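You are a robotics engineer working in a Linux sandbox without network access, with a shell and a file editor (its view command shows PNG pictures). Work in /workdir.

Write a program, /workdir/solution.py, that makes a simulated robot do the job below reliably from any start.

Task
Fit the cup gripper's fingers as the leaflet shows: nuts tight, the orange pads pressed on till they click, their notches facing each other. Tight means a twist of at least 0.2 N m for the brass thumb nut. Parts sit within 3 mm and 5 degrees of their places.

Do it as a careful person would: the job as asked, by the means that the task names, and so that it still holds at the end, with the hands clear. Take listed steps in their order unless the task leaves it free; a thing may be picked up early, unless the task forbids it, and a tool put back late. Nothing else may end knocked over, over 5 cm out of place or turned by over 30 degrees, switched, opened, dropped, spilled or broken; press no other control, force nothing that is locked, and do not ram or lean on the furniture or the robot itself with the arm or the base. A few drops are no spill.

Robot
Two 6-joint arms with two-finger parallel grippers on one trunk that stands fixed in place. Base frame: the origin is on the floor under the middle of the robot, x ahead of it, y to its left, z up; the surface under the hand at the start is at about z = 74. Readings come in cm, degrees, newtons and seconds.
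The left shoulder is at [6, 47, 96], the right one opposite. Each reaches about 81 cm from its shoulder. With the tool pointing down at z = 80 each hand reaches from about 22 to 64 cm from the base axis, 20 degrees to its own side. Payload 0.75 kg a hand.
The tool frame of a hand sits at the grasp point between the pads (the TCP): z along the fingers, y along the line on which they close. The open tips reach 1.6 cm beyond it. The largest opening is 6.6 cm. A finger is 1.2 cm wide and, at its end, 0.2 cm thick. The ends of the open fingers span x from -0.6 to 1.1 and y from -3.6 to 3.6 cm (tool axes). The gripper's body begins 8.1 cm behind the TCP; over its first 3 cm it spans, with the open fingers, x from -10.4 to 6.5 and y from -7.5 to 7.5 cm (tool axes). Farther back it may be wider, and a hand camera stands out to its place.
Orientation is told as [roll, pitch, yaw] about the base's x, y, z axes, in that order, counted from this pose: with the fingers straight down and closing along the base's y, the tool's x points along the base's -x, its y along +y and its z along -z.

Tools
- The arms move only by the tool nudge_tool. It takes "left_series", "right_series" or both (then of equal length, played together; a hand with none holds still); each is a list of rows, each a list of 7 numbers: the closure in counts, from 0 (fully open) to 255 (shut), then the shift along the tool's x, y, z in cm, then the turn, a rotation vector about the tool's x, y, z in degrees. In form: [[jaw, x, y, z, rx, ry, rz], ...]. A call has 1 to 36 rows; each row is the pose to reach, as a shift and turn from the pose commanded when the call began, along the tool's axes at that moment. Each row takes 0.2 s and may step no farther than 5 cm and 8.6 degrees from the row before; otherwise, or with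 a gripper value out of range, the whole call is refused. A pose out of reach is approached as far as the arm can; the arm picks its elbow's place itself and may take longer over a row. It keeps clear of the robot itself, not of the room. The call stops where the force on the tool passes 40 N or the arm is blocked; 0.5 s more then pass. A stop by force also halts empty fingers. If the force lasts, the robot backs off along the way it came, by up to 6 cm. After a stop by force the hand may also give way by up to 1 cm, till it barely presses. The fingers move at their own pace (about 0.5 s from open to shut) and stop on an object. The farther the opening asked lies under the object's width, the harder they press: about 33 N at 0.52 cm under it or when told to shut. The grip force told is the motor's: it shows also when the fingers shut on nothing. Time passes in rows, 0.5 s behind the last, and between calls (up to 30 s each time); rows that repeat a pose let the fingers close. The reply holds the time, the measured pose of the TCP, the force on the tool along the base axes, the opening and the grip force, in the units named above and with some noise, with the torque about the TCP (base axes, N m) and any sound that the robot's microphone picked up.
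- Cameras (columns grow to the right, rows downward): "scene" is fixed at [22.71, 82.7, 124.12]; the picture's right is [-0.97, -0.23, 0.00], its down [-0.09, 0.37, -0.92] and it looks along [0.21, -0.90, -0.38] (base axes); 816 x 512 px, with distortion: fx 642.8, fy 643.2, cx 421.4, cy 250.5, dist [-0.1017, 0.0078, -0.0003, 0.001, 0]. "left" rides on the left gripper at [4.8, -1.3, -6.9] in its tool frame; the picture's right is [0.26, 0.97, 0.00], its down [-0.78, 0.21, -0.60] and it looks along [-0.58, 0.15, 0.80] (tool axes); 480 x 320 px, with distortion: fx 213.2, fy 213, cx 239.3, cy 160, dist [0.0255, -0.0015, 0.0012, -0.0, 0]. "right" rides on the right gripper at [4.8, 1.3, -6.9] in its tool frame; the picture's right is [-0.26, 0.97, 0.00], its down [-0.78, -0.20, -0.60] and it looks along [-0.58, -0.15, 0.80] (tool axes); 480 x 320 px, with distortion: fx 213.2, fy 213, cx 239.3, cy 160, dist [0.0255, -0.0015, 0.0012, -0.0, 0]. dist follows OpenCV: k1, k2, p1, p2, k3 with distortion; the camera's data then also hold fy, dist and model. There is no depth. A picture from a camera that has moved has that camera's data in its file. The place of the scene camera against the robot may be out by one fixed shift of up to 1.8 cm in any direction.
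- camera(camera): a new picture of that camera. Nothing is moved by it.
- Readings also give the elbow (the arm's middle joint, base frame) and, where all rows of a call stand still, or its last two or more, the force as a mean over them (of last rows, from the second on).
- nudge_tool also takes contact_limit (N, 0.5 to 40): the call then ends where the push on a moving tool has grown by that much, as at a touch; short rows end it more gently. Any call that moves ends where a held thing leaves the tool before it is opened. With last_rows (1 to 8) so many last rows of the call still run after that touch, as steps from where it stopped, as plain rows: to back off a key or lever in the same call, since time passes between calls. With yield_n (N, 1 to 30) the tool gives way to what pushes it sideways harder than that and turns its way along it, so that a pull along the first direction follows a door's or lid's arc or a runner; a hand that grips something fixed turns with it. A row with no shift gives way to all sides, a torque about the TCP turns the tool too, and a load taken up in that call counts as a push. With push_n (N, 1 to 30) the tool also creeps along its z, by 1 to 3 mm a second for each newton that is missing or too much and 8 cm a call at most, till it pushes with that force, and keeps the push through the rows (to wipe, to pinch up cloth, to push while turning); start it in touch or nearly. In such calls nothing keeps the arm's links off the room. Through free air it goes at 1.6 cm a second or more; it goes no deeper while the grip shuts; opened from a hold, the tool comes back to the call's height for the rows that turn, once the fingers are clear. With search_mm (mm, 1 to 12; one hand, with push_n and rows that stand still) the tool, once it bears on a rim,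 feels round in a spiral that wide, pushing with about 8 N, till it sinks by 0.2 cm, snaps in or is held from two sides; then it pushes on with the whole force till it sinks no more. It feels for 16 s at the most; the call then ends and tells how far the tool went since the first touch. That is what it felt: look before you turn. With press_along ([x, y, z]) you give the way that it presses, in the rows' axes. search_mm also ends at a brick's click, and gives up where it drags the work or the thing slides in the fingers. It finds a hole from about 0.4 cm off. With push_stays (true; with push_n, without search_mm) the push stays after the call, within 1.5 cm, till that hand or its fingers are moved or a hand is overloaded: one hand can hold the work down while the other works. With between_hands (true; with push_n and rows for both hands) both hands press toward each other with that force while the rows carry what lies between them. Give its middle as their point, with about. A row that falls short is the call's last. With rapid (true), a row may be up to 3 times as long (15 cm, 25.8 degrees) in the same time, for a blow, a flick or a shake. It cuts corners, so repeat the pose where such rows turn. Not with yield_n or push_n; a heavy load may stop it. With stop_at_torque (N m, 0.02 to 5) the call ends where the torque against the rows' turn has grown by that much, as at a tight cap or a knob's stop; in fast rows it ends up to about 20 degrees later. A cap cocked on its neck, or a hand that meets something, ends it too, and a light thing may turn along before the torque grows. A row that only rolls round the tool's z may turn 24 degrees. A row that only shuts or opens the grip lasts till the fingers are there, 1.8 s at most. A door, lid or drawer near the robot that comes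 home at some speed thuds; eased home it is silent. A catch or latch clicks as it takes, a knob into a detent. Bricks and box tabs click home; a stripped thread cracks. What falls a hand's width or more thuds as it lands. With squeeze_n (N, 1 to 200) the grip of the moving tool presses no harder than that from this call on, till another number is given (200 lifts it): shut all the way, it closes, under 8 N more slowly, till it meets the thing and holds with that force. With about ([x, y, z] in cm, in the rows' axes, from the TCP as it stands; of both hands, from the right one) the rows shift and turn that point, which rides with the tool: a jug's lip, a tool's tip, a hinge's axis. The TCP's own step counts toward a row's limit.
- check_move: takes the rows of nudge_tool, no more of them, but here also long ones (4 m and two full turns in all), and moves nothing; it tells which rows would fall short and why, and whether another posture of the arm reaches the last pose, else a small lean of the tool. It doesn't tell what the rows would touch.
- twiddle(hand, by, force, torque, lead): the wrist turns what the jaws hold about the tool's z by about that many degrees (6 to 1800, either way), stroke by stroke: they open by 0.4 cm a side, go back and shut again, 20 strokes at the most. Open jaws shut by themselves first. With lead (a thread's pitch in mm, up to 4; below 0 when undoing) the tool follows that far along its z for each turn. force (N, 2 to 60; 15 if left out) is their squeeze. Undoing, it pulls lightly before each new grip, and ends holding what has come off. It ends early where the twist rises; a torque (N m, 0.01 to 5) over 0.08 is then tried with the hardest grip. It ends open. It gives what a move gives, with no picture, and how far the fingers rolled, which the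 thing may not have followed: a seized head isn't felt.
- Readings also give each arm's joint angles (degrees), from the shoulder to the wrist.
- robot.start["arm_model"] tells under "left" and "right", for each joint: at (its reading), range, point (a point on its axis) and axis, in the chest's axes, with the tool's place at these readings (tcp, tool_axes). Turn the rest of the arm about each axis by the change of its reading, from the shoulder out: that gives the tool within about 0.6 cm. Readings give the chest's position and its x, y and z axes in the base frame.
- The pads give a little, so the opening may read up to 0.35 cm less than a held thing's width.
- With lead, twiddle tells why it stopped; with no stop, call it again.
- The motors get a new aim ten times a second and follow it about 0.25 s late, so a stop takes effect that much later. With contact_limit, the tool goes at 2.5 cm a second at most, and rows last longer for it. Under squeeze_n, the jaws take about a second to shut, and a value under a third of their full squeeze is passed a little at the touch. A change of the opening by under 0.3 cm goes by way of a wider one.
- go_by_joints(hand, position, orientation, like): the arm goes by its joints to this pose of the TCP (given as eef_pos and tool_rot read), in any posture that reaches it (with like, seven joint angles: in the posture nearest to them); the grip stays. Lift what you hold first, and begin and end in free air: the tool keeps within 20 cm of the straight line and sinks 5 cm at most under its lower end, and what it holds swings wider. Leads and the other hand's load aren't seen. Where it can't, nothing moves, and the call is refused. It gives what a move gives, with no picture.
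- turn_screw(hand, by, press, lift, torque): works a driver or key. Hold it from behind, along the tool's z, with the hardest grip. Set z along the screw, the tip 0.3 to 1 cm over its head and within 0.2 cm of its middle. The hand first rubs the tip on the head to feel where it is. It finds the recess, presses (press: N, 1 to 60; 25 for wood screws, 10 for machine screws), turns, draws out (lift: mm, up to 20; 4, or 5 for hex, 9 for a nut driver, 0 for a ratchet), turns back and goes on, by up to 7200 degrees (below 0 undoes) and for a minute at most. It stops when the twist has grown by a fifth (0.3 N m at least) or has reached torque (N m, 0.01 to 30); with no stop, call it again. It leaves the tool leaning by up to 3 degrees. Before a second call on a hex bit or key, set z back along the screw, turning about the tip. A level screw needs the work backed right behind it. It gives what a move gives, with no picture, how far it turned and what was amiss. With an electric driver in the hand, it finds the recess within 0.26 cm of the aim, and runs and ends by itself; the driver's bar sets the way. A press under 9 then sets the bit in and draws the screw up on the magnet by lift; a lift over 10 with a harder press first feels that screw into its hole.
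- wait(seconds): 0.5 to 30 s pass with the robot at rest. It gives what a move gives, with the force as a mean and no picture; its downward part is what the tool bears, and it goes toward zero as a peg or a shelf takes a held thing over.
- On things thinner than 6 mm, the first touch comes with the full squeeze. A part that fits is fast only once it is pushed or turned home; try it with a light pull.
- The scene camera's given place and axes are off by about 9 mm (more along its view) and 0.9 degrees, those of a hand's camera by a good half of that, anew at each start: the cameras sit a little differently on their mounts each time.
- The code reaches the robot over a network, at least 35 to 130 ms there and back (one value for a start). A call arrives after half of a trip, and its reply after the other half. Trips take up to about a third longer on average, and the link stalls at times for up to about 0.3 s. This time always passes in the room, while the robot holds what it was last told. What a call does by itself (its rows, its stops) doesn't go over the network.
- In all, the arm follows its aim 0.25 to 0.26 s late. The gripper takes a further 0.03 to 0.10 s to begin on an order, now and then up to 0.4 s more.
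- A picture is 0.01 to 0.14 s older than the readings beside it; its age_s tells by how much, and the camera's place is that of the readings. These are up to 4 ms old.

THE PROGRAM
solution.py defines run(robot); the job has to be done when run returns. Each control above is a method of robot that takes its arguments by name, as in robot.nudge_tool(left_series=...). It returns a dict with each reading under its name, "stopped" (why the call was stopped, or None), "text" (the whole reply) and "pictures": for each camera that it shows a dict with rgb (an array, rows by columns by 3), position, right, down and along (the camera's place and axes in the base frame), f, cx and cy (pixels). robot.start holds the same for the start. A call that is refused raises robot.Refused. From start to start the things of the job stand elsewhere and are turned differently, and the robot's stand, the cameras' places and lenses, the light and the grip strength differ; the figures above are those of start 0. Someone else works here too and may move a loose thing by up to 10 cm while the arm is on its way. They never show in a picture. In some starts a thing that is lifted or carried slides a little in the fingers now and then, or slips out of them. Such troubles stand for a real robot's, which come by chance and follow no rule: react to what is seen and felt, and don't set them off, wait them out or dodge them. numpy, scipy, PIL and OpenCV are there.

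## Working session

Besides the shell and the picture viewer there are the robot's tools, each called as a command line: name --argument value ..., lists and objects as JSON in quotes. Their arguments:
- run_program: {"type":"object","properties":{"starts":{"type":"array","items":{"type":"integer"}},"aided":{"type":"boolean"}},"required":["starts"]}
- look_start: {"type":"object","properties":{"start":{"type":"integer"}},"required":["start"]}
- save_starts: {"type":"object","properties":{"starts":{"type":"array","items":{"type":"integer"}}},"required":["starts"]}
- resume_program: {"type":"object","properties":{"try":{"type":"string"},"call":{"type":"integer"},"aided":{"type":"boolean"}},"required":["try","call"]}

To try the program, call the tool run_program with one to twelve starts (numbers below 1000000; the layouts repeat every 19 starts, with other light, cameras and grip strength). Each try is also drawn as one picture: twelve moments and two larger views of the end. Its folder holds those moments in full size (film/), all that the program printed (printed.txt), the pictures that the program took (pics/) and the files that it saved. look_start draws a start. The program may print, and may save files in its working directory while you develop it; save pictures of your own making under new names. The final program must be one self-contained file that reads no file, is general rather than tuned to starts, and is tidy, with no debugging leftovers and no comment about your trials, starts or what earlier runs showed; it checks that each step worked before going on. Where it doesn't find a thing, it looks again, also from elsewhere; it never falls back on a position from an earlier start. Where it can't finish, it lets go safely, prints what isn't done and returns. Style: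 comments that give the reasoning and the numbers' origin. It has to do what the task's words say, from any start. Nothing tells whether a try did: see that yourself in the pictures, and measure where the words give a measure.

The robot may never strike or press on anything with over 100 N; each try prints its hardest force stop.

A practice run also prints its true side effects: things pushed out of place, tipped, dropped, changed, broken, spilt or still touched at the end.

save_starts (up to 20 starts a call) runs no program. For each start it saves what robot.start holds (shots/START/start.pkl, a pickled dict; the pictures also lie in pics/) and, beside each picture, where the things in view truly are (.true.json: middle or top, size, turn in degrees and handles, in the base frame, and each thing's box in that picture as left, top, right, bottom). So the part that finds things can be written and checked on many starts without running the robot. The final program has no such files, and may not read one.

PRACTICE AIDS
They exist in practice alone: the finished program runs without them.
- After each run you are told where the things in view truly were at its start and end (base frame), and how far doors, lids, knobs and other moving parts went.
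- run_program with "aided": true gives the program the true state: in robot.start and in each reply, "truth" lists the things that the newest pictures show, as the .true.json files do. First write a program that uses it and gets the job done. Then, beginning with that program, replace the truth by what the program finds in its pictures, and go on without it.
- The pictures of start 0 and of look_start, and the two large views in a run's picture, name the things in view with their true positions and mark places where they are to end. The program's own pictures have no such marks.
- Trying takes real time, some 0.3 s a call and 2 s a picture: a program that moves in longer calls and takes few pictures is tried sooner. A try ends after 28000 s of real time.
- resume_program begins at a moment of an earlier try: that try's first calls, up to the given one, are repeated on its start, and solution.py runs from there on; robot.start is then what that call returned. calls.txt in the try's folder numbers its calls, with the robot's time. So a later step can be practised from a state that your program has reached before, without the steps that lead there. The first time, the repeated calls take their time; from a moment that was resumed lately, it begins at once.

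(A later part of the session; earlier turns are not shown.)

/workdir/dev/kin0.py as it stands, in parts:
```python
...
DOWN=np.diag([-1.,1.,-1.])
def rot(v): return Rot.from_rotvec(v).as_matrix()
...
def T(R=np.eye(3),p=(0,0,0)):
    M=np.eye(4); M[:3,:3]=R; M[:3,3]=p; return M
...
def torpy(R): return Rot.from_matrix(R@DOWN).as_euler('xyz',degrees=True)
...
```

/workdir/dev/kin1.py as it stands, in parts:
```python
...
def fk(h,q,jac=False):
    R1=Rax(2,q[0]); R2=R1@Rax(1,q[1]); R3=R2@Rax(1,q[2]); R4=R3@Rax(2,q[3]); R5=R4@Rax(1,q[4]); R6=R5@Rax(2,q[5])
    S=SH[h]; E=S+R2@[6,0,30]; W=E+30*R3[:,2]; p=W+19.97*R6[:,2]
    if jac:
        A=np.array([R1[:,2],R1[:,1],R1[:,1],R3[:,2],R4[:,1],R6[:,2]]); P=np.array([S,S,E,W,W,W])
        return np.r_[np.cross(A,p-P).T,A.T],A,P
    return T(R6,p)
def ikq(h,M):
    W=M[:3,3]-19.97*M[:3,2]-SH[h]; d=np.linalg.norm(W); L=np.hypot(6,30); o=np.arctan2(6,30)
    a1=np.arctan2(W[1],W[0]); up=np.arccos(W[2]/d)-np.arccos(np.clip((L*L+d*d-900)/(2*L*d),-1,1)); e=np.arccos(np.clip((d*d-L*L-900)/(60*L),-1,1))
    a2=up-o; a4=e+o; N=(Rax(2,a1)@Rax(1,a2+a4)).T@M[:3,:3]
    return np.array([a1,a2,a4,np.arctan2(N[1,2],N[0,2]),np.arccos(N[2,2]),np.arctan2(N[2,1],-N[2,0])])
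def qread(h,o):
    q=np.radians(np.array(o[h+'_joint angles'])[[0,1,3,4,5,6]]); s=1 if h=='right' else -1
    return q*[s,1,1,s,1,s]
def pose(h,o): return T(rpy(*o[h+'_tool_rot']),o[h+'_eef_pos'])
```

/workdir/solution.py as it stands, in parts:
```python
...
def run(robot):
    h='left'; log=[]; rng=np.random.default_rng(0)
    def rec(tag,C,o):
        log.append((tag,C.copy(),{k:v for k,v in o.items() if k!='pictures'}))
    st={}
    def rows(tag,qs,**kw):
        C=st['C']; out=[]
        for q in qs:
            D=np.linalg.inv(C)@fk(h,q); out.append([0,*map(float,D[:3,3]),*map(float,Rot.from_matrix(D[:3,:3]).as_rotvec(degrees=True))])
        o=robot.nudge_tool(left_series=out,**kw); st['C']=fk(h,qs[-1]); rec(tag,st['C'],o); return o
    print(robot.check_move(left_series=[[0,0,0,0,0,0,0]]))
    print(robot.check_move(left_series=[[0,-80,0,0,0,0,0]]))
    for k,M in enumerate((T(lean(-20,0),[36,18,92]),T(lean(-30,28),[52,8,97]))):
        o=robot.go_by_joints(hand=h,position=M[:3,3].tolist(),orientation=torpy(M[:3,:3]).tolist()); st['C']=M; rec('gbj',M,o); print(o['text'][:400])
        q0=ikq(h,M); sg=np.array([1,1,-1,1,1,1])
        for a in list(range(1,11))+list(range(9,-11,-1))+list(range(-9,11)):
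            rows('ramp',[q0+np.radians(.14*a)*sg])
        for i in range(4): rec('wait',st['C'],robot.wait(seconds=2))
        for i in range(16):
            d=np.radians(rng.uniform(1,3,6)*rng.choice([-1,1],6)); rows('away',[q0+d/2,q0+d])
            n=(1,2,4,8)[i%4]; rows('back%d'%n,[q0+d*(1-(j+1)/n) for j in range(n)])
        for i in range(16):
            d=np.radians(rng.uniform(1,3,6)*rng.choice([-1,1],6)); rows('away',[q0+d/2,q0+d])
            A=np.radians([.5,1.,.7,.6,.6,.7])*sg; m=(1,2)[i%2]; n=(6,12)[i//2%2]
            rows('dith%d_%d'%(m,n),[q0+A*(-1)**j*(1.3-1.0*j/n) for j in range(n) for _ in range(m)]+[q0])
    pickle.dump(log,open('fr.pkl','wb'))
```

run_program --starts '[6,7,8]' --aided true

```text
start 6: the program crashed; ended at 61 s after 67 calls; force stops 0; side effects: none; picture: runs/006_start6/film.png
truly, at the start (base frame, cm): steel dowel middle [41.2, 20.1, 76.2], turned -120.0 degrees; gripper finger middle [36.8, -19.1, 78.0], turned -118.0 degrees; steel dowel middle [62.2, 30.9, 76.2], turned 44.0 degrees; gripper finger middle [39.4, 11.5, 78.0], turned -38.0 degrees; brass thumb nut middle [55.8, 17.9, 74.8], turned 15.0 degrees; finger pad middle [44.8, -6.2, 75.5], turned -113.0 degrees; brass thumb nut middle [48.8, -28.0, 74.8], turned 163.0 degrees; finger pad middle [41.5, 32.3, 75.5], turned -45.0 degrees; dowel block middle [51.8, 24.5, 75.1], turned -90.0 degrees
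truly, at the end (base frame, cm): steel dowel middle [41.2, 20.1, 76.2], turned -120.0 degrees; gripper finger middle [36.8, -19.1, 78.0], turned -118.0 degrees; steel dowel middle [62.2, 30.9, 76.2], turned 44.0 degrees; gripper finger middle [39.4, 11.5, 78.0], turned -38.0 degrees; brass thumb nut middle [55.8, 17.9, 74.8], turned 15.0 degrees; finger pad middle [44.8, -6.2, 75.5], turned -113.0 degrees; brass thumb nut middle [48.8, -28.0, 74.8], turned 163.0 degrees; finger pad middle [41.5, 32.3, 75.5], turned -45.0 degrees; dowel block middle [51.8, 24.5, 75.1], turned -90.0 degrees; leaflet middle [76.4, 11.7, 87.3], turned -96.0 degrees
s the last pose from here)', 'truth': [{'name': 'steel dowel', 'centre': [41.2, 20.1, 76.2], 'size': [1.2, 1.2, 4.4], 'yaw': -120.0, 'tilt': 0, 'foot_top_z': [74.0, 78.4]}, {'name': 'gripper finger', 'centre': [36.8, -19.1, 78.0], 'size': [9.7, 3.2, 8.0], 'yaw': -118.0, 'tilt': 0, 'foot_top_z': [74.0, 82.0]}, {'name': 'steel dowel', 'centre': [62.2, 30.9, 76.2], 'size': [1.2, 1.2, 4.4], 'yaw': 44.0, 'tilt': 0, 'foot_top_z': [74.0, 78.4]}, {'name': 'gripper finger', 'centre': [39.4, 11.5, 78.0], 'size': [9.7, 3.2, 8.0], 'yaw': -38.0, 'tilt': 0, 'foot_top_z': [74.0, 82.0]}, {'name': 'brass thumb nut', 'centre': [55.8, 17.9, 74.8], 'size': [2.7, 2.7, 1.6], 'yaw': 15.0, 'tilt': 0, 'foot_top_z': [74.0, 75.6]}, {'name': 'finger pad', 'centre': [44.8, -6.2, 75.5], 'size': [3.0, 3.4, 3.0], 'yaw': -113.0, 'tilt': 0, 'foot_top_z': [74.0, 77.0]}, {'name': 'brass thumb nut', 'centre': [48.8, -28.0, 74.8], 'size': [2.7, 2.7, 1.6], 'yaw': 163.0, 'tilt': 0, 'foot_top_z': [74.0, 75.6]}, {'name': 'finger pad', 'centre': [41.5, 32.3, 75.5], 'size': [3.0, 3.4, 3.0], 'yaw': -45.0, 'tilt': 0, 'foot_top_z': [74.0, 77.0]}, {'name': 'dowel block', 'centre':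 [51.8, 24.5, 75.1], 'size': [4.4, 10.0, 2.2], 'yaw': -90.0, 'tilt': 0, 'foot_top_z': [74.0, 76.2]}], 'pictures': {}}
time_s: 1.4
left_eef_pos: [36.03, 18.2, 91.79]
left_tool_rot: [0.1, 0.5, -19.2]
left_ft_force: [1.0, -0.1, 1.3]
left_moment: [-0.01, 0.07, 0.08]
left_grip_width: 6.62
left_grasp_force: 0.1
left_joint angles: [43.7, 16.1, 0.0, 96.3, 0.1, 68.2, 24.5]
left_elbow: [16.25, 37.49, 123.46]
right_eef_pos: [28.15, -6.35, 104.23]
right_tool_rot: [-1.1, 0.6, 0.4]
right_ft_force: [1.2, 3.1, 1.9]
right_moment:
Traceback (most recent call last):
  File "solution.py", line 99, in run
    n=(1,2,4,8)[i%4]; rows('back%d'%n,[q0+d*(1-(j+1)/n) for j in range(n)])
                      ~~~~^^^^^^^^^^^^^^^^^^^^^^^^^^^^^^^^^^^^^^^^^^^^^^^^^
  File "solution.py", line 88, in rows
    o=robot.nudge_tool(left_series=out,**kw); st['C']=fk(h,qs[-1]); rec(tag,st['C'],o); return o
Refused: row 1 steps farther than a row can; nothing moved

start 7: the program crashed; ended at 65 s after 67 calls; force stops 0; side effects: none; picture: runs/006_start7/film.png
truly, at the start (base frame, cm): steel dowel middle [50.6, 14.7, 76.2], turned 152.0 degrees; gripper finger middle [64.9, 7.4, 78.0], turned 91.0 degrees; steel dowel middle [40.3, 1.8, 76.2], turned -86.0 degrees; gripper finger middle [45.3, 3.7, 78.0], turned 86.0 degrees; brass thumb nut middle [39.6, -8.9, 74.8], turned 178.0 degrees; finger pad middle [33.4, -19.0, 75.5], turned 2.0 degrees; brass thumb nut middle [47.9, -8.5, 74.8], turned -122.0 degrees; finger pad middle [61.4, 17.9, 75.5], turned -168.0 degrees; dowel block middle [51.8, 24.5, 75.1], turned -90.0 degrees; scrap tray middle [51.3, -53.0, 75.6], turned -90.0 degrees
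truly, at the end (base frame, cm): steel dowel middle [50.6, 14.7, 76.2], turned 152.0 degrees; gripper finger middle [64.9, 7.4, 78.0], turned 91.0 degrees; steel dowel middle [40.3, 1.8, 76.2], turned -86.0 degrees; gripper finger middle [45.3, 3.7, 78.0], turned 86.0 degrees; brass thumb nut middle [39.6, -8.9, 74.8], turned 178.0 degrees; finger pad middle [33.4, -19.0, 75.5], turned 2.0 degrees; brass thumb nut middle [47.9, -8.5, 74.8], turned -122.0 degrees; finger pad middle [61.4, 17.9, 75.5], turned -168.0 degrees; dowel block middle [51.8, 24.5, 75.1], turned -90.0 degrees; red coupler middle [54.4, 56.5, 74.9], turned 0.0 degrees
.0, 'tilt': 0, 'foot_top_z': [74.0, 78.4]}, {'name': 'gripper finger', 'centre': [64.9, 7.4, 78.0], 'size': [9.7, 3.2, 8.0], 'yaw': 91.0, 'tilt': 0, 'foot_top_z': [74.0, 82.0]}, {'name': 'steel dowel', 'centre': [40.3, 1.8, 76.2], 'size': [1.2, 1.2, 4.4], 'yaw': -86.0, 'tilt': 0, 'foot_top_z': [74.0, 78.4]}, {'name': 'gripper finger', 'centre': [45.3, 3.7, 78.0], 'size': [9.7, 3.2, 8.0], 'yaw': 86.0, 'tilt': 0, 'foot_top_z': [74.0, 82.0]}, {'name': 'brass thumb nut', 'centre': [39.6, -8.9, 74.8], 'size': [2.7, 2.7, 1.6], 'yaw': 178.0, 'tilt': 0, 'foot_top_z': [74.0, 75.6]}, {'name': 'finger pad', 'centre': [33.4, -19.0, 75.5], 'size': [3.0, 3.4, 3.0], 'yaw': 2.0, 'tilt': 0, 'foot_top_z': [74.0, 77.0]}, {'name': 'brass thumb nut', 'centre': [47.9, -8.5, 74.8], 'size': [2.7, 2.7, 1.6], 'yaw': -122.0, 'tilt': 0, 'foot_top_z': [74.0, 75.6]}, {'name': 'finger pad', 'centre': [61.4, 17.9, 75.5], 'size': [3.0, 3.4, 3.0], 'yaw': -168.0, 'tilt': 0, 'foot_top_z': [74.0, 77.0]}, {'name': 'dowel block', 'centre': [51.8, 24.5, 75.1], 'size': [4.4, 10.0, 2.2], 'yaw': -90.0, 'tilt': 0, 'foot_top_z': [74.0, 76.2]}, {'name': 'scrap tray', 'centre':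 [51.3, -53.0, 75.6], 'size': [13.0, 12.0, 3.2], 'yaw': -90.0, 'tilt': 0, 'foot_top_z': [74.0, 77.2]}], 'pictures': {}}
time_s: 1.4
left_eef_pos: [36.05, 18.23, 91.72]
left_tool_rot: [0.3, 0.5, -19.0]
left_ft_force: [0.9, 0.3, 1.1]
left_moment: [0.01, 0.03, 0.05]
left_grip_width: 6.6
left_grasp_force: 0.1
left_joint angles: [43.8, 16.2, 0.0, 96.3, -0.1, 68.2, 24.8]
left_elbow: [16.18, 37.04, 123.14]
right_eef_pos: [36.77, -19.77, 100.7]
right_tool_rot: [-0.9, 1.0, 0.2]
right_ft_force: [-0.9, -1.0, -0.3]
right_momen
Traceback (most recent call last):
  File "solution.py", line 99, in run
    n=(1,2,4,8)[i%4]; rows('back%d'%n,[q0+d*(1-(j+1)/n) for j in range(n)])
                      ~~~~^^^^^^^^^^^^^^^^^^^^^^^^^^^^^^^^^^^^^^^^^^^^^^^^^
  File "solution.py", line 88, in rows
    o=robot.nudge_tool(left_series=out,**kw); st['C']=fk(h,qs[-1]); rec(tag,st['C'],o); return o
Refused: row 1 steps farther than a row can; nothing moved

start 8: the program crashed; ended at 59 s after 67 calls; force stops 0; side effects: none; picture: runs/006_start8/film.png
truly, at the start (base frame, cm): steel dowel middle [42.3, -7.4, 76.2], turned 0.0 degrees; gripper finger middle [35.9, 19.6, 78.0], turned -61.0 degrees; steel dowel middle [66.4, 24.1, 76.2], turned 160.0 degrees; gripper finger middle [44.1, 7.2, 78.0], turned -101.0 degrees; brass thumb nut middle [48.4, -27.6, 74.8], turned 136.0 degrees; finger pad middle [54.8, -18.8, 75.5], turned -37.0 degrees; brass thumb nut middle [51.6, -12.4, 74.8], turned -158.0 degrees; finger pad middle [37.7, 2.9, 75.5], turned 109.0 degrees; dowel block middle [51.8, 24.5, 75.1], turned -90.0 degrees
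truly, at the end (base frame, cm): steel dowel middle [42.3, -7.4, 76.2], turned 0.0 degrees; gripper finger middle [35.9, 19.6, 78.0], turned -61.0 degrees; steel dowel middle [66.4, 24.1, 76.2], turned 160.0 degrees; gripper finger middle [44.1, 7.2, 78.0], turned -101.0 degrees; brass thumb nut middle [48.4, -27.6, 74.8], turned 136.0 degrees; finger pad middle [54.8, -18.8, 75.5], turned -37.0 degrees; brass thumb nut middle [51.6, -12.4, 74.8], turned -158.0 degrees; finger pad middle [37.7, 2.9, 75.5], turned 109.0 degrees; dowel block middle [51.8, 24.5, 75.1], turned -90.0 degrees; red coupler middle [54.4, 56.5, 74.9], turned 0.0 degrees
hes the last pose from here)', 'truth': [{'name': 'steel dowel', 'centre': [42.3, -7.4, 76.2], 'size': [1.2, 1.2, 4.4], 'yaw': 0.0, 'tilt': 0, 'foot_top_z': [74.0, 78.4]}, {'name': 'gripper finger', 'centre': [35.9, 19.6, 78.0], 'size': [9.7, 3.2, 8.0], 'yaw': -61.0, 'tilt': 0, 'foot_top_z': [74.0, 82.0]}, {'name': 'steel dowel', 'centre': [66.4, 24.1, 76.2], 'size': [1.2, 1.2, 4.4], 'yaw': 160.0, 'tilt': 0, 'foot_top_z': [74.0, 78.4]}, {'name': 'gripper finger', 'centre': [44.1, 7.2, 78.0], 'size': [9.7, 3.2, 8.0], 'yaw': -101.0, 'tilt': 0, 'foot_top_z': [74.0, 82.0]}, {'name': 'brass thumb nut', 'centre': [48.4, -27.6, 74.8], 'size': [2.7, 2.7, 1.6], 'yaw': 136.0, 'tilt': 0, 'foot_top_z': [74.0, 75.6]}, {'name': 'finger pad', 'centre': [54.8, -18.8, 75.5], 'size': [3.0, 3.4, 3.0], 'yaw': -37.0, 'tilt': 0, 'foot_top_z': [74.0, 77.0]}, {'name': 'brass thumb nut', 'centre': [51.6, -12.4, 74.8], 'size': [2.7, 2.7, 1.6], 'yaw': -158.0, 'tilt': 0, 'foot_top_z': [74.0, 75.6]}, {'name': 'finger pad', 'centre': [37.7, 2.9, 75.5], 'size': [3.0, 3.4, 3.0], 'yaw': 109.0, 'tilt': 0, 'foot_top_z': [74.0, 77.0]}, {'name': 'dowel block', 'centre':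 [51.8, 24.5, 75.1], 'size': [4.4, 10.0, 2.2], 'yaw': -90.0, 'tilt': 0, 'foot_top_z': [74.0, 76.2]}], 'pictures': {}}
time_s: 1.4
left_eef_pos: [35.8, 18.01, 90.79]
left_tool_rot: [0.7, 1.7, -19.6]
left_ft_force: [4.6, -3.2, -0.6]
left_moment: [0.01, 0.01, 0.04]
left_grip_width: 6.6
left_grasp_force: 0.1
left_joint angles: [44.2, 17.6, 0.0, 96.1, 0.0, 68.2, 24.5]
left_elbow: [16.72, 36.95, 122.68]
right_eef_pos: [32.56, -13.72, 100.69]
right_tool_rot: [-1.0, 0.7, 0.2]
right_ft_force: [0.4, 0.3, 1.2]
right_moment:
Traceback (most recent call last):
  File "solution.py", line 99, in run
    n=(1,2,4,8)[i%4]; rows('back%d'%n,[q0+d*(1-(j+1)/n) for j in range(n)])
                      ~~~~^^^^^^^^^^^^^^^^^^^^^^^^^^^^^^^^^^^^^^^^^^^^^^^^^
  File "solution.py", line 88, in rows
    o=robot.nudge_tool(left_series=out,**kw); st['C']=fk(h,qs[-1]); rec(tag,st['C'],o); return o
Refused: row 1 steps farther than a row can; nothing moved
```

```bash
ls /workdir/runs
```

```text
002_start16
003_start16
004_start2
005_start1
005_start8
006_start6
006_start7
006_start8
```

```bash
cd /workdir && head -c 900 runs/006_start6/printed.txt | cut -c1-500; grep -o "'text': '[^']*'" runs/006_start6/printed.txt | cut -c1-600; sed -i 's/rng.uniform(1,3,6)/rng.uniform(1,2,6)/g; /check_move/d; s/; print(o\[.text.\]\[:400\])//; s/n=(1,2,4,8)/n=(2,3,4,8)/' solution.py
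```

```text
{'stopped': None, 'text': 'every row is in reach', 'every row is in reach': '', 'truth': [{'name': 'steel dowel', 'centre': [41.2, 20.1, 76.2], 'size': [1.2, 1.2, 4.4], 'yaw': -120.0, 'tilt': 0, 'foot_top_z': [74.0, 78.4]}, {'name': 'gripper finger', 'centre': [36.8, -19.1, 78.0], 'size': [9.7, 3.2, 8.0], 'yaw': -118.0, 'tilt': 0, 'foot_top_z': [74.0, 82.0]}, {'name': 'steel dowel', 'centre': [62.2, 30.9, 76.2], 'size': [1.2, 1.2, 4.4], 'yaw': 44.0, 'tilt': 0, 'foot_top_z': [74.0, 78.4]}, {'name
'text': 'every row is in reach'
'text': 'left hand would fall short: row 1 (row 1: the arm is stretched; short by 60.6 cm and 0.0 degrees; no clear posture reaches the last pose from here)'
```

run_program --starts '[6,8,27]' --aided true

```text
start 6: the program ran to its end; ended at 322 s after 238 calls; force stops 0; side effects: none; picture: runs/007_start6/film.png
truly, at the start (base frame, cm): steel dowel middle [41.2, 20.1, 76.2], turned -120.0 degrees; gripper finger middle [36.8, -19.1, 78.0], turned -118.0 degrees; steel dowel middle [62.2, 30.9, 76.2], turned 44.0 degrees; gripper finger middle [39.4, 11.5, 78.0], turned -38.0 degrees; brass thumb nut middle [55.8, 17.9, 74.8], turned 15.0 degrees; finger pad middle [44.8, -6.2, 75.5], turned -113.0 degrees; brass thumb nut middle [48.8, -28.0, 74.8], turned 163.0 degrees; finger pad middle [41.5, 32.3, 75.5], turned -45.0 degrees; dowel block middle [51.8, 24.5, 75.1], turned -90.0 degrees
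truly, at the end (base frame, cm): steel dowel middle [41.2, 20.1, 76.2], turned -120.0 degrees; gripper finger middle [36.8, -19.1, 78.0], turned -118.0 degrees; steel dowel middle [62.2, 30.9, 76.2], turned 44.0 degrees; gripper finger middle [39.4, 11.5, 78.0], turned -38.0 degrees; brass thumb nut middle [55.8, 17.9, 74.8], turned 15.0 degrees; finger pad middle [44.8, -6.2, 75.5], turned -113.0 degrees; brass thumb nut middle [48.8, -28.0, 74.8], turned 163.0 degrees; finger pad middle [41.5, 32.3, 75.5], turned -45.0 degrees; dowel block middle [51.8, 24.5, 75.1], turned -90.0 degrees; leaflet middle [76.4, 11.7, 87.3], turned -96.0 degrees

start 8: the program ran to its end; ended at 315 s after 238 calls; force stops 0; side effects: none; picture: runs/007_start8/film.png
truly, at the start (base frame, cm): steel dowel middle [42.3, -7.4, 76.2], turned 0.0 degrees; gripper finger middle [35.9, 19.6, 78.0], turned -61.0 degrees; steel dowel middle [66.4, 24.1, 76.2], turned 160.0 degrees; gripper finger middle [44.1, 7.2, 78.0], turned -101.0 degrees; brass thumb nut middle [48.4, -27.6, 74.8], turned 136.0 degrees; finger pad middle [54.8, -18.8, 75.5], turned -37.0 degrees; brass thumb nut middle [51.6, -12.4, 74.8], turned -158.0 degrees; finger pad middle [37.7, 2.9, 75.5], turned 109.0 degrees; dowel block middle [51.8, 24.5, 75.1], turned -90.0 degrees
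truly, at the end (base frame, cm): steel dowel middle [42.3, -7.4, 76.2], turned 0.0 degrees; gripper finger middle [35.9, 19.6, 78.0], turned -61.0 degrees; steel dowel middle [66.4, 24.1, 76.2], turned 160.0 degrees; gripper finger middle [44.1, 7.2, 78.0], turned -101.0 degrees; brass thumb nut middle [48.4, -27.6, 74.8], turned 136.0 degrees; finger pad middle [54.8, -18.8, 75.5], turned -37.0 degrees; brass thumb nut middle [51.6, -12.4, 74.8], turned -158.0 degrees; finger pad middle [37.7, 2.9, 75.5], turned 109.0 degrees; dowel block middle [51.8, 24.5, 75.1], turned -90.0 degrees; leaflet middle [78.4, -3.6, 87.3], turned -96.0 degrees

start 27: the program ran to its end; ended at 317 s after 238 calls; force stops 0; side effects: none; picture: runs/007_start27/film.png
truly, at the start (base frame, cm): steel dowel middle [42.3, -7.4, 76.2], turned 0.0 degrees; gripper finger middle [35.9, 19.6, 78.0], turned -61.0 degrees; steel dowel middle [66.4, 24.1, 76.2], turned 160.0 degrees; gripper finger middle [44.1, 7.2, 78.0], turned -101.0 degrees; brass thumb nut middle [48.4, -27.7, 74.8], turned 136.0 degrees; finger pad middle [54.7, -18.8, 75.5], turned -37.0 degrees; brass thumb nut middle [51.6, -12.4, 74.8], turned -158.0 degrees; finger pad middle [37.7, 2.9, 75.5], turned 109.0 degrees; dowel block middle [51.8, 24.5, 75.1], turned -90.0 degrees
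truly, at the end (base frame, cm): steel dowel middle [42.3, -7.4, 76.2], turned 0.0 degrees; gripper finger middle [35.9, 19.6, 78.0], turned -61.0 degrees; steel dowel middle [66.4, 24.1, 76.2], turned 160.0 degrees; gripper finger middle [44.1, 7.2, 78.0], turned -101.0 degrees; brass thumb nut middle [48.4, -27.7, 74.8], turned 136.0 degrees; finger pad middle [54.7, -18.8, 75.5], turned -37.0 degrees; brass thumb nut middle [51.6, -12.4, 74.8], turned -158.0 degrees; finger pad middle [37.7, 2.9, 75.5], turned 109.0 degrees; dowel block middle [51.8, 24.5, 75.1], turned -90.0 degrees; leaflet middle [78.4, -3.6, 87.3], turned -96.0 degrees
```

```bash
ls /workdir/runs
```

```text
002_start16
003_start16
004_start2
005_start1
005_start8
006_start6
006_start7
006_start8
007_start27
007_start6
007_start8
```

```bash
cd /workdir && python3 -c "import matplotlib" ; cat > dev/plot.py <<'E'
import numpy as np, cv2
COL=[(200,0,0),(0,0,220),(0,150,0),(0,140,220),(160,0,160),(120,120,0),(0,0,0)]
def panel(series,title='',w=320,h=240,line=True,ylim=None):
    im=np.full((h,w,3),255,np.uint8); X=np.concatenate([np.asarray(s[0],float) for s in series]); Y=np.concatenate([np.asarray(s[1],float) for s in series])
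    x0,x1,y0,y1=np.nanmin(X),np.nanmax(X)+1e-9,np.nanmin(Y),np.nanmax(Y)+1e-9
    if ylim: y0,y1=ylim
    f=lambda x,y:np.c_[10+(np.asarray(x)-x0)/(x1-x0)*(w-20),h-10-(np.asarray(y)-y0)/(y1-y0)*(h-40)].astype(np.int32)
    cv2.polylines(im,[f([x0,x1],[0,0])],False,(200,200,200))
    for k,(x,y) in enumerate(series):
        p=f(x,y)
        if line: cv2.polylines(im,[p],False,COL[k%7],1,cv2.LINE_AA)
        for a in p: cv2.circle(im,tuple(map(int,a)),1 if line else 2,COL[k%7],-1)
    cv2.putText(im,title,(4,12),0,.4,(0,0,0)); cv2.putText(im,'x %.2f..%.2f y %.2f..%.2f'%(x0,x1,y0,y1),(4,25),0,.4,(0,0,0)); cv2.rectangle(im,(0,0),(w-1,h-1),(128,128,128)); return im
def sheet(ims,cols,out='/tmp/p.png'):
    ims=list(ims)+[ims[0]*0]*(-len(ims)%cols); cv2.imwrite(out,np.vstack([np.hstack(ims[i:i+cols]) for i in range(0,len(ims),cols)]))
E
cat > dev/play2.py <<'E'
from kin1 import *
from plot import *
np.set_printoptions(suppress=True,linewidth=220,precision=2)
h='left'; S={}
for s in(6,8,27):
    L=pickle.load(open(f'runs/007_start{s}/fr.pkl','rb')); n=len(L)//2
    for k in range(2):
        G=L[k*n:(k+1)*n]; q0=ikq(h,G[0][1]); qc=np.degrees([ikq(h,C)-q0 for t,C,o in G]); q=np.degrees([ikq(h,pose(h,o))-q0 for t,C,o in G]); tg=np.array([t for t,_,_ in G]); p=np.array([pose(h,o)[:3,3]-C[:3,3] for t,C,o in G])
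        m=(tg=='ramp')|(tg=='gbj')|(tg=='wait'); S[s,k]=(qc[m],q[m])
        print(s,k,'wait',q[tg=='wait'][-1]-q[tg=='ramp'][-1])
        for t in sorted(set(tg)):
            if t[:4]=='dith': print('  ',t,'mean',q[tg==t].mean(0),'sd',q[tg==t].std(0),'p sd',p[tg==t].std(0))
            if t[:4]=='back':
                i=np.flatnonzero(tg==t); sg=np.sign(qc[i]-qc[i-1]); c=q[[j for j in range(len(tg)) if tg[j][:4]=='dith']].mean(0); e=(c-q[i])*sg; print('  ',t,'lag',e.mean(0),'sd',e.std(0))
sheet([panel([(S[s,k][0][:,j],S[s,k][0][:,j]-S[s,k][1][:,j]) for s in(6,8,27)],f'lag J{j} pose {k}',300,260) for k in range(2) for j in range(6)],6)
E
python3 dev/play2.py
```

```text
6 0 wait [ 0.09  0.15 -0.32  0.14  0.11  0.04]
   back2 lag [0.35 0.62 0.48 0.11 0.09 0.43] sd [0.09 0.14 0.15 0.11 0.18 0.14]
   back3 lag [0.35 0.56 0.55 0.26 0.23 0.37] sd [0.06 0.02 0.17 0.08 0.2  0.2 ]
   back4 lag [0.3  0.56 0.51 0.15 0.25 0.29] sd [0.09 0.19 0.13 0.07 0.14 0.07]
   back8 lag [0.29 0.57 0.45 0.2  0.15 0.41] sd [0.09 0.15 0.12 0.09 0.18 0.19]
   dith1_12 mean [-0.04  1.05  0.49 -0.01 -0.03 -0.05] sd [0.1  0.17 0.04 0.04 0.03 0.08] p sd [0.05 0.04 0.11]
   dith1_6 mean [-0.03  0.9   0.56 -0.15 -0.1   0.04] sd [0.13 0.29 0.12 0.07 0.05 0.08] p sd [0.09 0.06 0.18]
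   dith2_12 mean [-0.06  1.06  0.49 -0.05 -0.04 -0.15] sd [0.06 0.08 0.12 0.07 0.08 0.09] p sd [0.03 0.03 0.04]
   dith2_6 mean [ 0.    0.95  0.6  -0.24 -0.08 -0.07] sd [0.03 0.13 0.12 0.1  0.22 0.08] p sd [0.04 0.02 0.08]
6 1 wait [ 0.07  0.16 -0.33  0.02  0.07 -0.02]
   back2 lag [0.22 0.62 0.47 0.04 0.27 0.35] sd [0.12 0.12 0.14 0.07 0.19 0.17]
   back3 lag [0.36 0.56 0.39 0.12 0.11 0.34] sd [0.03 0.15 0.13 0.18 0.21 0.03]
   back4 lag [0.36 0.69 0.4  0.13 0.34 0.35] sd [0.05 0.06 0.27 0.14 0.33 0.09]
   back8 lag [0.31 0.72 0.51 0.11 0.16 0.34] sd [0.03 0.03 0.29 0.06 0.38 0.13]
   dith1_12 mean [ 0.09  1.39  0.77 -0.25 -0.15  0.15] sd [0.07 0.29 0.03 0.06 0.14 0.03] p sd [0.03 0.09 0.32]
   dith1_6 mean [ 0.07  0.91  0.97 -0.22 -0.01  0.1 ] sd [0.07 0.22 0.04 0.14 0.23 0.14] p sd [0.06 0.07 0.26]
   dith2_12 mean [ 0.08  1.23  0.7  -0.15  0.01  0.06] sd [0.08 0.11 0.1  0.12 0.19 0.19] p sd [0.08 0.07 0.17]
   dith2_6 mean [ 0.17  1.36  0.63 -0.24  0.11  0.14] sd [0.12 0.03 0.25 0.05 0.22 0.22] p sd [0.06 0.13 0.14]
8 0 wait [ 0.12  0.23 -0.42  0.04  0.1   0.  ]
   back2 lag [0.36 0.62 0.5  0.2  0.16 0.38] sd [0.05 0.08 0.15 0.09 0.16 0.12]
   back3 lag [ 0.25  0.69  0.57  0.2  -0.01  0.28] sd [0.03 0.05 0.15 0.16 0.16 0.1 ]
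   back4 lag [ 0.31  0.61  0.6   0.06 -0.02  0.25] sd [0.07 0.04 0.14 0.1  0.08 0.11]
   back8 lag [0.25 0.73 0.56 0.16 0.06 0.21] sd [0.06 0.12 0.11 0.21 0.22 0.16]
   dith1_12 mean [-0.07  1.08  0.45 -0.05 -0.07 -0.07] sd [0.04 0.16 0.15 0.07 0.21 0.07] p sd [0.08 0.06 0.14]
   dith1_6 mean [-0.06  0.96  0.31 -0.13 -0.09 -0.08] sd [0.03 0.23 0.25 0.09 0.13 0.04] p sd [0.07 0.08 0.16]
   dith2_12 mean [-0.05  1.11  0.37 -0.09 -0.01 -0.11] sd [0.07 0.1  0.1  0.04 0.04 0.07] p sd [0.06 0.03 0.05]
   dith2_6 mean [-0.04  0.96  0.53 -0.13 -0.07 -0.15] sd [0.02 0.1  0.08 0.03 0.19 0.07] p sd [0.06 0.07 0.05]
8 1 wait [ 0.06  0.14 -0.28  0.06 -0.05 -0.06]
   back2 lag [0.21 0.53 0.27 0.03 0.19 0.27] sd [0.04 0.11 0.2  0.23 0.37 0.16]
   back3 lag [0.29 0.6  0.41 0.13 0.27 0.47] sd [0.1  0.09 0.19 0.11 0.08 0.1 ]
   back4 lag [0.24 0.78 0.49 0.04 0.1  0.25] sd [0.07 0.14 0.14 0.25 0.19 0.22]
   back8 lag [0.27 0.81 0.56 0.26 0.12 0.31] sd [0.07 0.07 0.06 0.14 0.13 0.11]
   dith1_12 mean [ 0.08  1.42  0.68 -0.26  0.22  0.17] sd [0.04 0.32 0.08 0.15 0.19 0.08] p sd [0.08 0.05 0.32]
   dith1_6 mean [ 0.07  1.04  0.64 -0.22  0.32  0.03] sd [0.09 0.36 0.17 0.11 0.13 0.1 ] p sd [0.05 0.1  0.29]
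   dith2_12 mean [ 0.1   1.24  0.51 -0.17  0.31 -0.  ] sd [0.02 0.11 0.13 0.1  0.12 0.06] p sd [0.06 0.04 0.06]
   dith2_6 mean [ 0.1   1.2   0.76 -0.23 -0.01  0.03] sd [0.08 0.09 0.1  0.09 0.11 0.05] p sd [0.01 0.1  0.05]
27 0 wait [ 0.1   0.08 -0.22 -0.01 -0.09  0.1 ]
   back2 lag [0.33 0.62 0.43 0.16 0.17 0.37] sd [0.02 0.07 0.22 0.12 0.18 0.19]
   back3 lag [ 0.17  0.62  0.55  0.14 -0.13  0.21] sd [0.1  0.06 0.11 0.08 0.21 0.11]
   back4 lag [ 0.17  0.67  0.43  0.17 -0.03  0.5 ] sd [0.14 0.07 0.15 0.12 0.34 0.15]
   back8 lag [0.32 0.65 0.5  0.33 0.13 0.33] sd [0.07 0.07 0.12 0.15 0.21 0.08]
   dith1_12 mean [-0.03  1.14  0.47 -0.11 -0.04 -0.03] sd [0.05 0.23 0.17 0.1  0.13 0.05] p sd [0.1  0.07 0.18]
   dith1_6 mean [-0.11  1.    0.38 -0.11 -0.11 -0.04] sd [0.06 0.12 0.18 0.09 0.13 0.05] p sd [0.02 0.1  0.15]
   dith2_12 mean [-0.1   1.05  0.47 -0.02 -0.08 -0.19] sd [0.07 0.1  0.08 0.07 0.18 0.27] p sd [0.05 0.03 0.06]
   dith2_6 mean [-0.01  1.    0.57 -0.15 -0.29 -0.12] sd [0.07 0.06 0.15 0.11 0.08 0.1 ] p sd [0.09 0.07 0.05]
27 1 wait [ 0.12  0.1  -0.11 -0.06 -0.    0.14]
   back2 lag [0.17 0.55 0.49 0.19 0.14 0.42] sd [0.02 0.1  0.3  0.17 0.3  0.05]
   back3 lag [0.23 0.61 0.38 0.06 0.16 0.18] sd [0.09 0.07 0.22 0.09 0.22 0.14]
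   back4 lag [0.26 0.74 0.55 0.27 0.12 0.35] sd [0.07 0.19 0.22 0.1  0.25 0.2 ]
   back8 lag [0.29 0.65 0.17 0.21 0.16 0.3 ] sd [0.12 0.07 0.08 0.16 0.34 0.22]
   dith1_12 mean [ 0.13  1.46  0.62 -0.33  0.18  0.26] sd [0.05 0.35 0.17 0.13 0.22 0.08] p sd [0.06 0.04 0.4 ]
   dith1_6 mean [ 0.13  1.03  0.75 -0.19 -0.04  0.14] sd [0.06 0.44 0.28 0.17 0.18 0.15] p sd [0.12 0.09 0.33]
   dith2_12 mean [ 0.12  1.17  0.82 -0.22 -0.07  0.13] sd [0.06 0.07 0.09 0.15 0.18 0.19] p sd [0.05 0.03 0.04]
   dith2_6 mean [ 0.13  1.16  0.84 -0.14 -0.22  0.03] sd [0.1  0.15 0.15 0.1  0.17 0.27] p sd [0.11 0.05 0.07]Traceback (most recent call last):
  File "<string>", line 1, in <module>
    import matplotlib
ModuleNotFoundError: No module named 'matplotlib'
```

View /tmp/p.png

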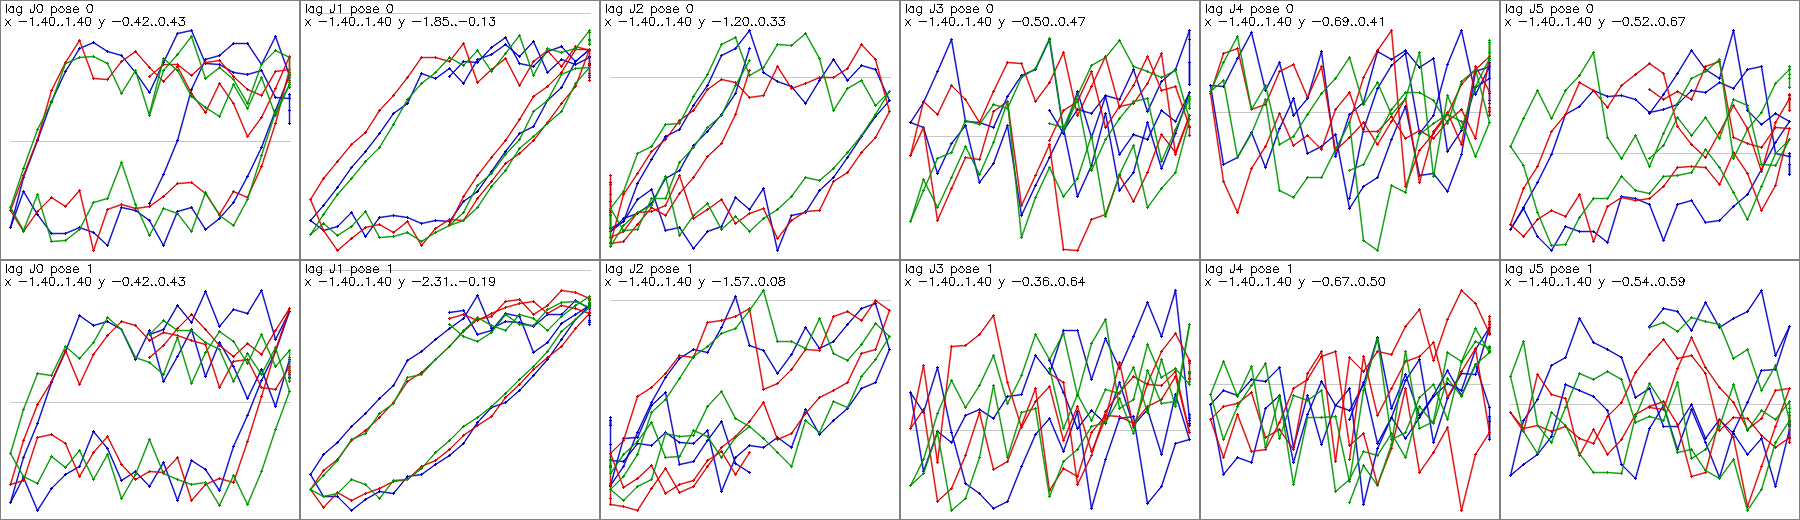

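```bash
cd /workdir && sed -i 's/q=np.degrees(\[ikq(h,pose(h,o))-q0/q=np.degrees([qread(h,o)-q0/' dev/play2.py && cat >> dev/play2.py <<'E'
e=np.array([fk(h,qread(h,o))[:3,3]-pose(h,o)[:3,3] for t,C,o in L]); print(e.mean(0),e.std(0))
e=np.array([Rot.from_matrix(fk(h,qread(h,o))[:3,:3]@pose(h,o)[:3,:3].T).as_rotvec(degrees=True) for t,C,o in L]); print(e.mean(0),e.std(0))
for t,C,o in L[50:56]: print(t,o['left_eef_pos'],o['left_tool_rot'],o['left_joint angles'],o['left_elbow'],o['left_ft_force'])
E
python3 dev/play2.py | tail -26
```

```text
27 0 wait [ 0.   0.1 -0.3  0.   0.   0. ]
   back2 lag [0.32 0.62 0.45 0.17 0.23 0.35] sd [0.04 0.11 0.23 0.13 0.21 0.18]
   back3 lag [ 0.18  0.65  0.52  0.15 -0.1   0.2 ] sd [0.11 0.05 0.1  0.05 0.18 0.11]
   back4 lag [ 0.15  0.65  0.43  0.15 -0.01  0.48] sd [0.16 0.09 0.12 0.12 0.32 0.13]
   back8 lag [0.32 0.62 0.48 0.31 0.13 0.27] sd [0.09 0.08 0.11 0.13 0.2  0.08]
   dith1_12 mean [ 0.    1.24  0.37 -0.15  0.02  0.08] sd [0.04 0.23 0.15 0.11 0.11 0.05] p sd [0.1  0.07 0.18]
   dith1_6 mean [-0.12  1.09  0.29 -0.08 -0.03  0.  ] sd [0.05 0.11 0.19 0.11 0.16 0.04] p sd [0.02 0.1  0.15]
   dith2_12 mean [-0.1   1.14  0.37 -0.08 -0.03 -0.12] sd [0.08 0.1  0.04 0.08 0.16 0.23] p sd [0.05 0.03 0.06]
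   dith2_6 mean [ 0.    1.09  0.47 -0.17 -0.18 -0.02] sd [0.11 0.05 0.15 0.13 0.05 0.15] p sd [0.09 0.07 0.05]
27 1 wait [ 0.   0.2 -0.1  0.   0.   0. ]
   back2 lag [0.18 0.57 0.44 0.18 0.1  0.43] sd [0.04 0.06 0.29 0.16 0.31 0.06]
   back3 lag [0.23 0.6  0.4  0.05 0.12 0.22] sd [0.08 0.08 0.25 0.11 0.18 0.16]
   back4 lag [0.22 0.74 0.59 0.25 0.18 0.34] sd [0.08 0.2  0.18 0.08 0.22 0.15]
   back8 lag [0.28 0.66 0.15 0.22 0.2  0.31] sd [0.13 0.05 0.12 0.13 0.35 0.18]
   dith1_12 mean [ 0.12  1.57  0.5  -0.3   0.23  0.28] sd [0.05 0.35 0.15 0.11 0.2  0.  ] p sd [0.06 0.04 0.4 ]
   dith1_6 mean [ 0.12  1.12  0.6  -0.2   0.05  0.23] sd [0.05 0.41 0.24 0.11 0.12 0.09] p sd [0.12 0.09 0.33]
   dith2_12 mean [ 0.1   1.3   0.65 -0.23  0.03  0.2 ] sd [0.04 0.07 0.08 0.19 0.19 0.19] p sd [0.05 0.03 0.04]
   dith2_6 mean [ 0.15  1.3   0.63 -0.15 -0.1   0.08] sd [0.08 0.1  0.1  0.08 0.18 0.25] p sd [0.11 0.05 0.07]
[ 0.02 -0.02 -0.02] [0.02 0.03 0.03]
[ 0.03  0.04 -0.04] [0.05 0.05 0.05]
ramp [36.53, 19.13, 91.01] [2.0, 1.8, -20.3] [42.9, 17.4, 0.0, 96.0, -1.2, 69.1, 23.0] [16.62, 36.89, 122.99] [-3.2, 2.0, 0.8]
wait [36.57, 19.11, 91.01] [2.0, 1.7, -20.3] [42.9, 17.4, 0.0, 95.9, -1.2, 69.1, 23.0] [16.77, 37.11, 122.84] [-3.3, 2.3, -0.5]
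wait [36.62, 19.11, 91.02] [2.0, 1.7, -20.3] [42.9, 17.5, 0.0, 95.8, -1.2, 69.1, 23.0] [16.82, 36.78, 123.0] [-3.1, 2.1, 0.1]
wait [36.65, 19.1, 91.03] [2.0, 1.7, -20.3] [42.9, 17.5, 0.0, 95.8, -1.2, 69.1, 23.0] [16.82, 36.78, 123.0] [-2.4, 1.8, 0.7]
wait [36.68, 19.08, 91.05] [1.9, 1.6, -20.3] [42.9, 17.5, 0.0, 95.7, -1.2, 69.1, 23.0] [16.82, 36.78, 123.0] [-2.3, 1.5, 0.8]
away [36.03, 19.79, 90.32] [2.3, 3.7, -20.6] [42.6, 17.7, 0.0, 97.0, -0.8, 69.7, 22.2] [16.93, 36.71, 122.85] [-0.5, 0.0, 2.2]
```

View /tmp/p.png

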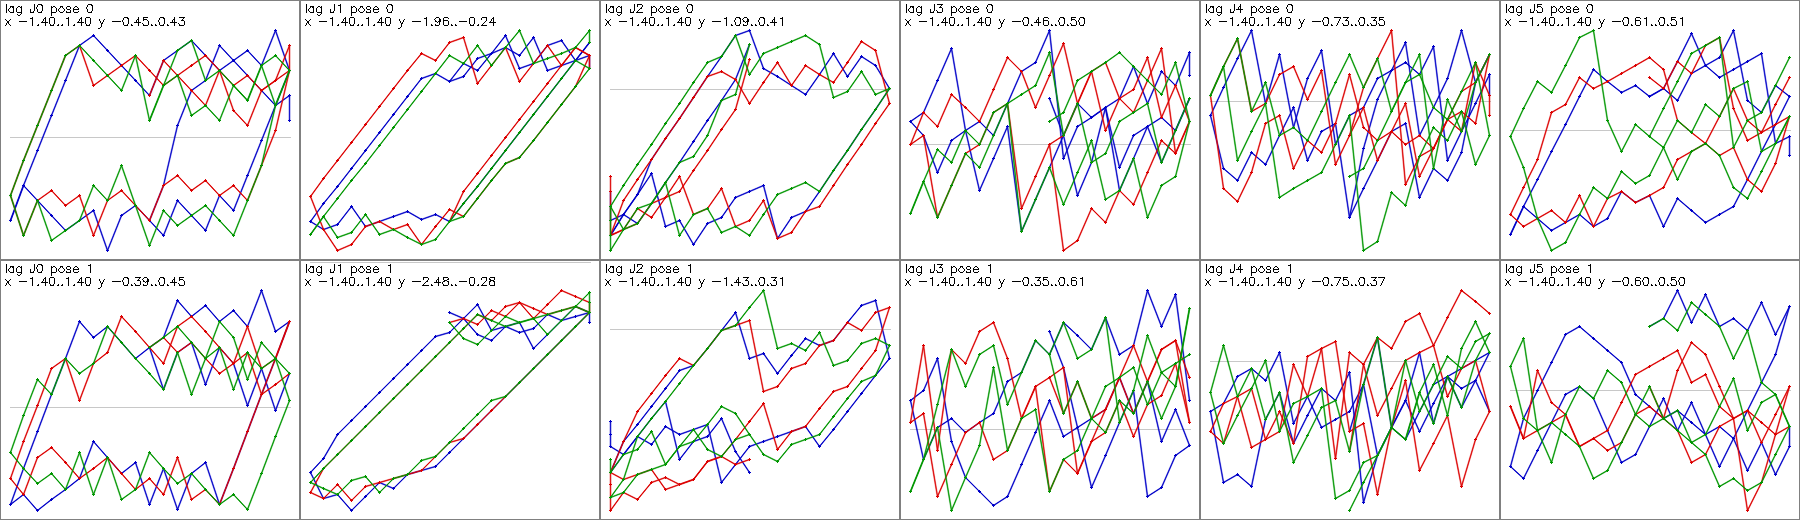

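```bash
cd /workdir && cat > dev/play3.py <<'E'
from kin1 import *
from scipy.optimize import least_squares
np.set_printoptions(suppress=True,linewidth=220,precision=3)
def levers(h,q):
    J,A,P=fk(h,q,True); z=A[5]; g=np.array([0,0,-1.]); E=P[2]-P[1]; F=P[3]-P[2]; R=fk(h,q)[:3,:3]
    t=lambda v,j:np.cross(v,g)@A[j]
    return np.array([t(E,1)/30,t(F,1)/30,t(z,1),t(z,3),t(z,4),t(R[:,0],5)])
def sag(p,l): return np.array([0,p[0]*l[0]+p[1]*l[1]+p[2]*l[2],p[3]*l[1]+p[4]*l[2],p[5]*l[3],p[6]*l[4],p[7]*l[5]])
seq=[]
for run in('004_start2','005_start8','005_start1'):
    st=pickle.load(open(f'shots/{run.split("start")[1]}/start.pkl','rb')); M=pickle.load(open(f'runs/{run}/moves.pkl','rb'))
    for h in('left','right'):
        S=[(rows,o) for hh,rows,o in M if hh==h]
        if len(S)>10: seq.append((h,pose(h,st),S))
def build(h,C,S):
    out=[]
    for rows,o in S:
        Q=np.array([ikq(h,C@T(rot(np.radians(r[4:])),r[1:4])) for r in rows]); r=rows[-1]; C=C@T(rot(np.radians(r[4:])),r[1:4]); q=qread(h,o)
        out.append((np.degrees(Q),np.degrees(q),levers(h,q),fk(h,q,True)[0],np.array([levers(h,a) for a in Q])))
    return out
def sim(p,B,q):
    res=[]
    for Q,qr,l,J,Ls in B:
        for a,ll in zip(Q,Ls):
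            s=sag(p,ll); b=p[8:14]+p[14]*abs(s); q=np.clip(q,a+s-b,a+s+b)
        res.append(qr-q); q=qr
    return np.array(res)
Bs=[]
for h,C,S in seq:
    C0=T(DOWN,C[:3,3]+0); q=ikq(h,C); 
    Bs.append((h,C,S))
p=np.array([.5,.6,.3,.4,.3,.2,.2,0,.27,.6,.45,.16,.14,.33,0.]); 
L7=[]
for s in(6,8,27):
    L=pickle.load(open(f'runs/007_start{s}/fr.pkl','rb')); B=[]
    for i,(t,C,o) in enumerate(L):
        if t in('ramp','away') or t[:4]=='back':
            q=qread('left',o); l=levers('left',q); L7.append((np.degrees(qread('left',L[i-1][2])),[(np.degrees([ikq('left',C)]),np.degrees(q),l,fk('left',q,True)[0],[l])],t))
for it in range(3):
    B4=[]
    for h,C,S in Bs:
        q=ikq(h,C); C0=fk(h,q-np.radians(sag(p,levers(h,q)))); C0=T(DOWN,C0[:3,3]) if 0 else C0
        f=lambda d:np.clip(sim(p,build(h,C0@T(rot(np.radians(d[3:])),d[:3]),S[:45]),np.degrees(q)),-2,2).ravel()
        d=least_squares(f,np.zeros(6),loss='soft_l1',f_scale=.2,diff_step=None,max_nfev=6).x; C0=C0@T(rot(np.radians(d[3:])),d[:3]); B4.append((build(h,C0,S),np.degrees(q)))
        if it==2: print(h,C[:3,3],C0[:3,3],torpy(C0[:3,:3]))
    f=lambda p:np.r_[np.concatenate([sim(p,B,q) for B,q in B4]).ravel(),np.concatenate([sim(p,B,q) for q,B,t in L7[::2]]).ravel()]
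    p=least_squares(f,p,loss='soft_l1',f_scale=.2,max_nfev=8).x; print(p)
for B,q in B4:
    r=sim(p,B,q); e=np.array([b[3][:3]@np.radians(x) for b,x in zip(B,r)]); print(len(B),'joint',np.median(abs(r),0)*1.5,'pos',np.median(abs(e),0)*1.5,np.percentile(abs(e),95,axis=0))
for tg in('ramp','away','back2','back8'):
    r=np.array([sim(p,B,q)[0] for q,B,t in L7 if t==tg]); e=np.array([B[0][3][:3]@np.radians(sim(p,B,q)[0]) for q,B,t in L7 if t==tg]); print(tg,r.mean(0),r.std(0),e.mean(0),e.std(0))
E
time python3 dev/play3.py
```

```text
[ 0.83   0.621  0.06   0.428  0.203  0.252  0.374 -0.421  0.256  0.08   0.248  0.149  0.116  0.345  0.597]
[ 0.844  0.676  0.018  0.434  0.209  0.354  0.43  -0.467  0.256  0.135  0.278  0.144  0.114  0.347  0.521]
left [ 27.47   9.18 106.16] [ 27.444   9.207 106.921] [ 0.133  0.128 -0.447]
right [ 36.09 -21.01 100.72] [ 36.205 -20.908 101.396] [-0.039  0.042  0.296]
left [ 34.14   8.97 100.54] [ 34.21    8.893 101.541] [-0.033  0.072 -0.178]
right [ 32.57 -13.69 100.68] [ 32.597 -13.582 101.458] [0.016 0.07  0.153]
left [ 35.6   40.97 111.01] [ 35.645  40.783 111.54 ] [ 0.245  0.204 -0.543]
[ 0.826  0.716  0.008  0.436  0.206  0.39   0.44  -0.486  0.257  0.124  0.28   0.142  0.114  0.347  0.519]
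66 joint [0.025 0.062 0.144 0.025 0.129 0.111] pos [0.06  0.068 0.072] [0.215 0.227 0.239]
72 joint [0.035 0.097 0.15  0.05  0.101 0.147] pos [0.056 0.071 0.057] [0.165 0.172 0.159]
48 joint [0.092 0.173 0.246 0.146 0.154 0.222] pos [0.059 0.051 0.067] [0.14  0.125 0.148]
31 joint [0.125 0.115 0.242 0.131 0.18  0.188] pos [0.085 0.071 0.12 ] [0.178 0.162 0.189]
28 joint [0.138 0.    0.    0.075 0.075 0.468] pos [0.033 0.059 0.001] [0.102 0.128 0.05 ]
ramp [ 0.017  0.024 -0.012 -0.033  0.05   0.041] [0.081 0.084 0.127 0.15  0.189 0.148] [-0.005  0.014 -0.017] [0.052 0.057 0.076]
away [ 0.051  0.025  0.02  -0.097  0.076  0.139] [0.121 0.146 0.25  0.145 0.208 0.196] [-0.014  0.044 -0.036] [0.073 0.09  0.076]
back2 [ 0.051 -0.038  0.107 -0.089  0.004  0.115] [0.108 0.135 0.184 0.136 0.231 0.139] [-0.023  0.05  -0.021] [0.061 0.083 0.146]
back8 [ 0.011  0.028 -0.036 -0.098  0.164  0.127] [0.105 0.13  0.238 0.153 0.163 0.179] [-0.033  0.02  -0.014] [0.077 0.077 0.117]
real	0m38.165s
user	0m39.845s
sys	0m0.068s
```

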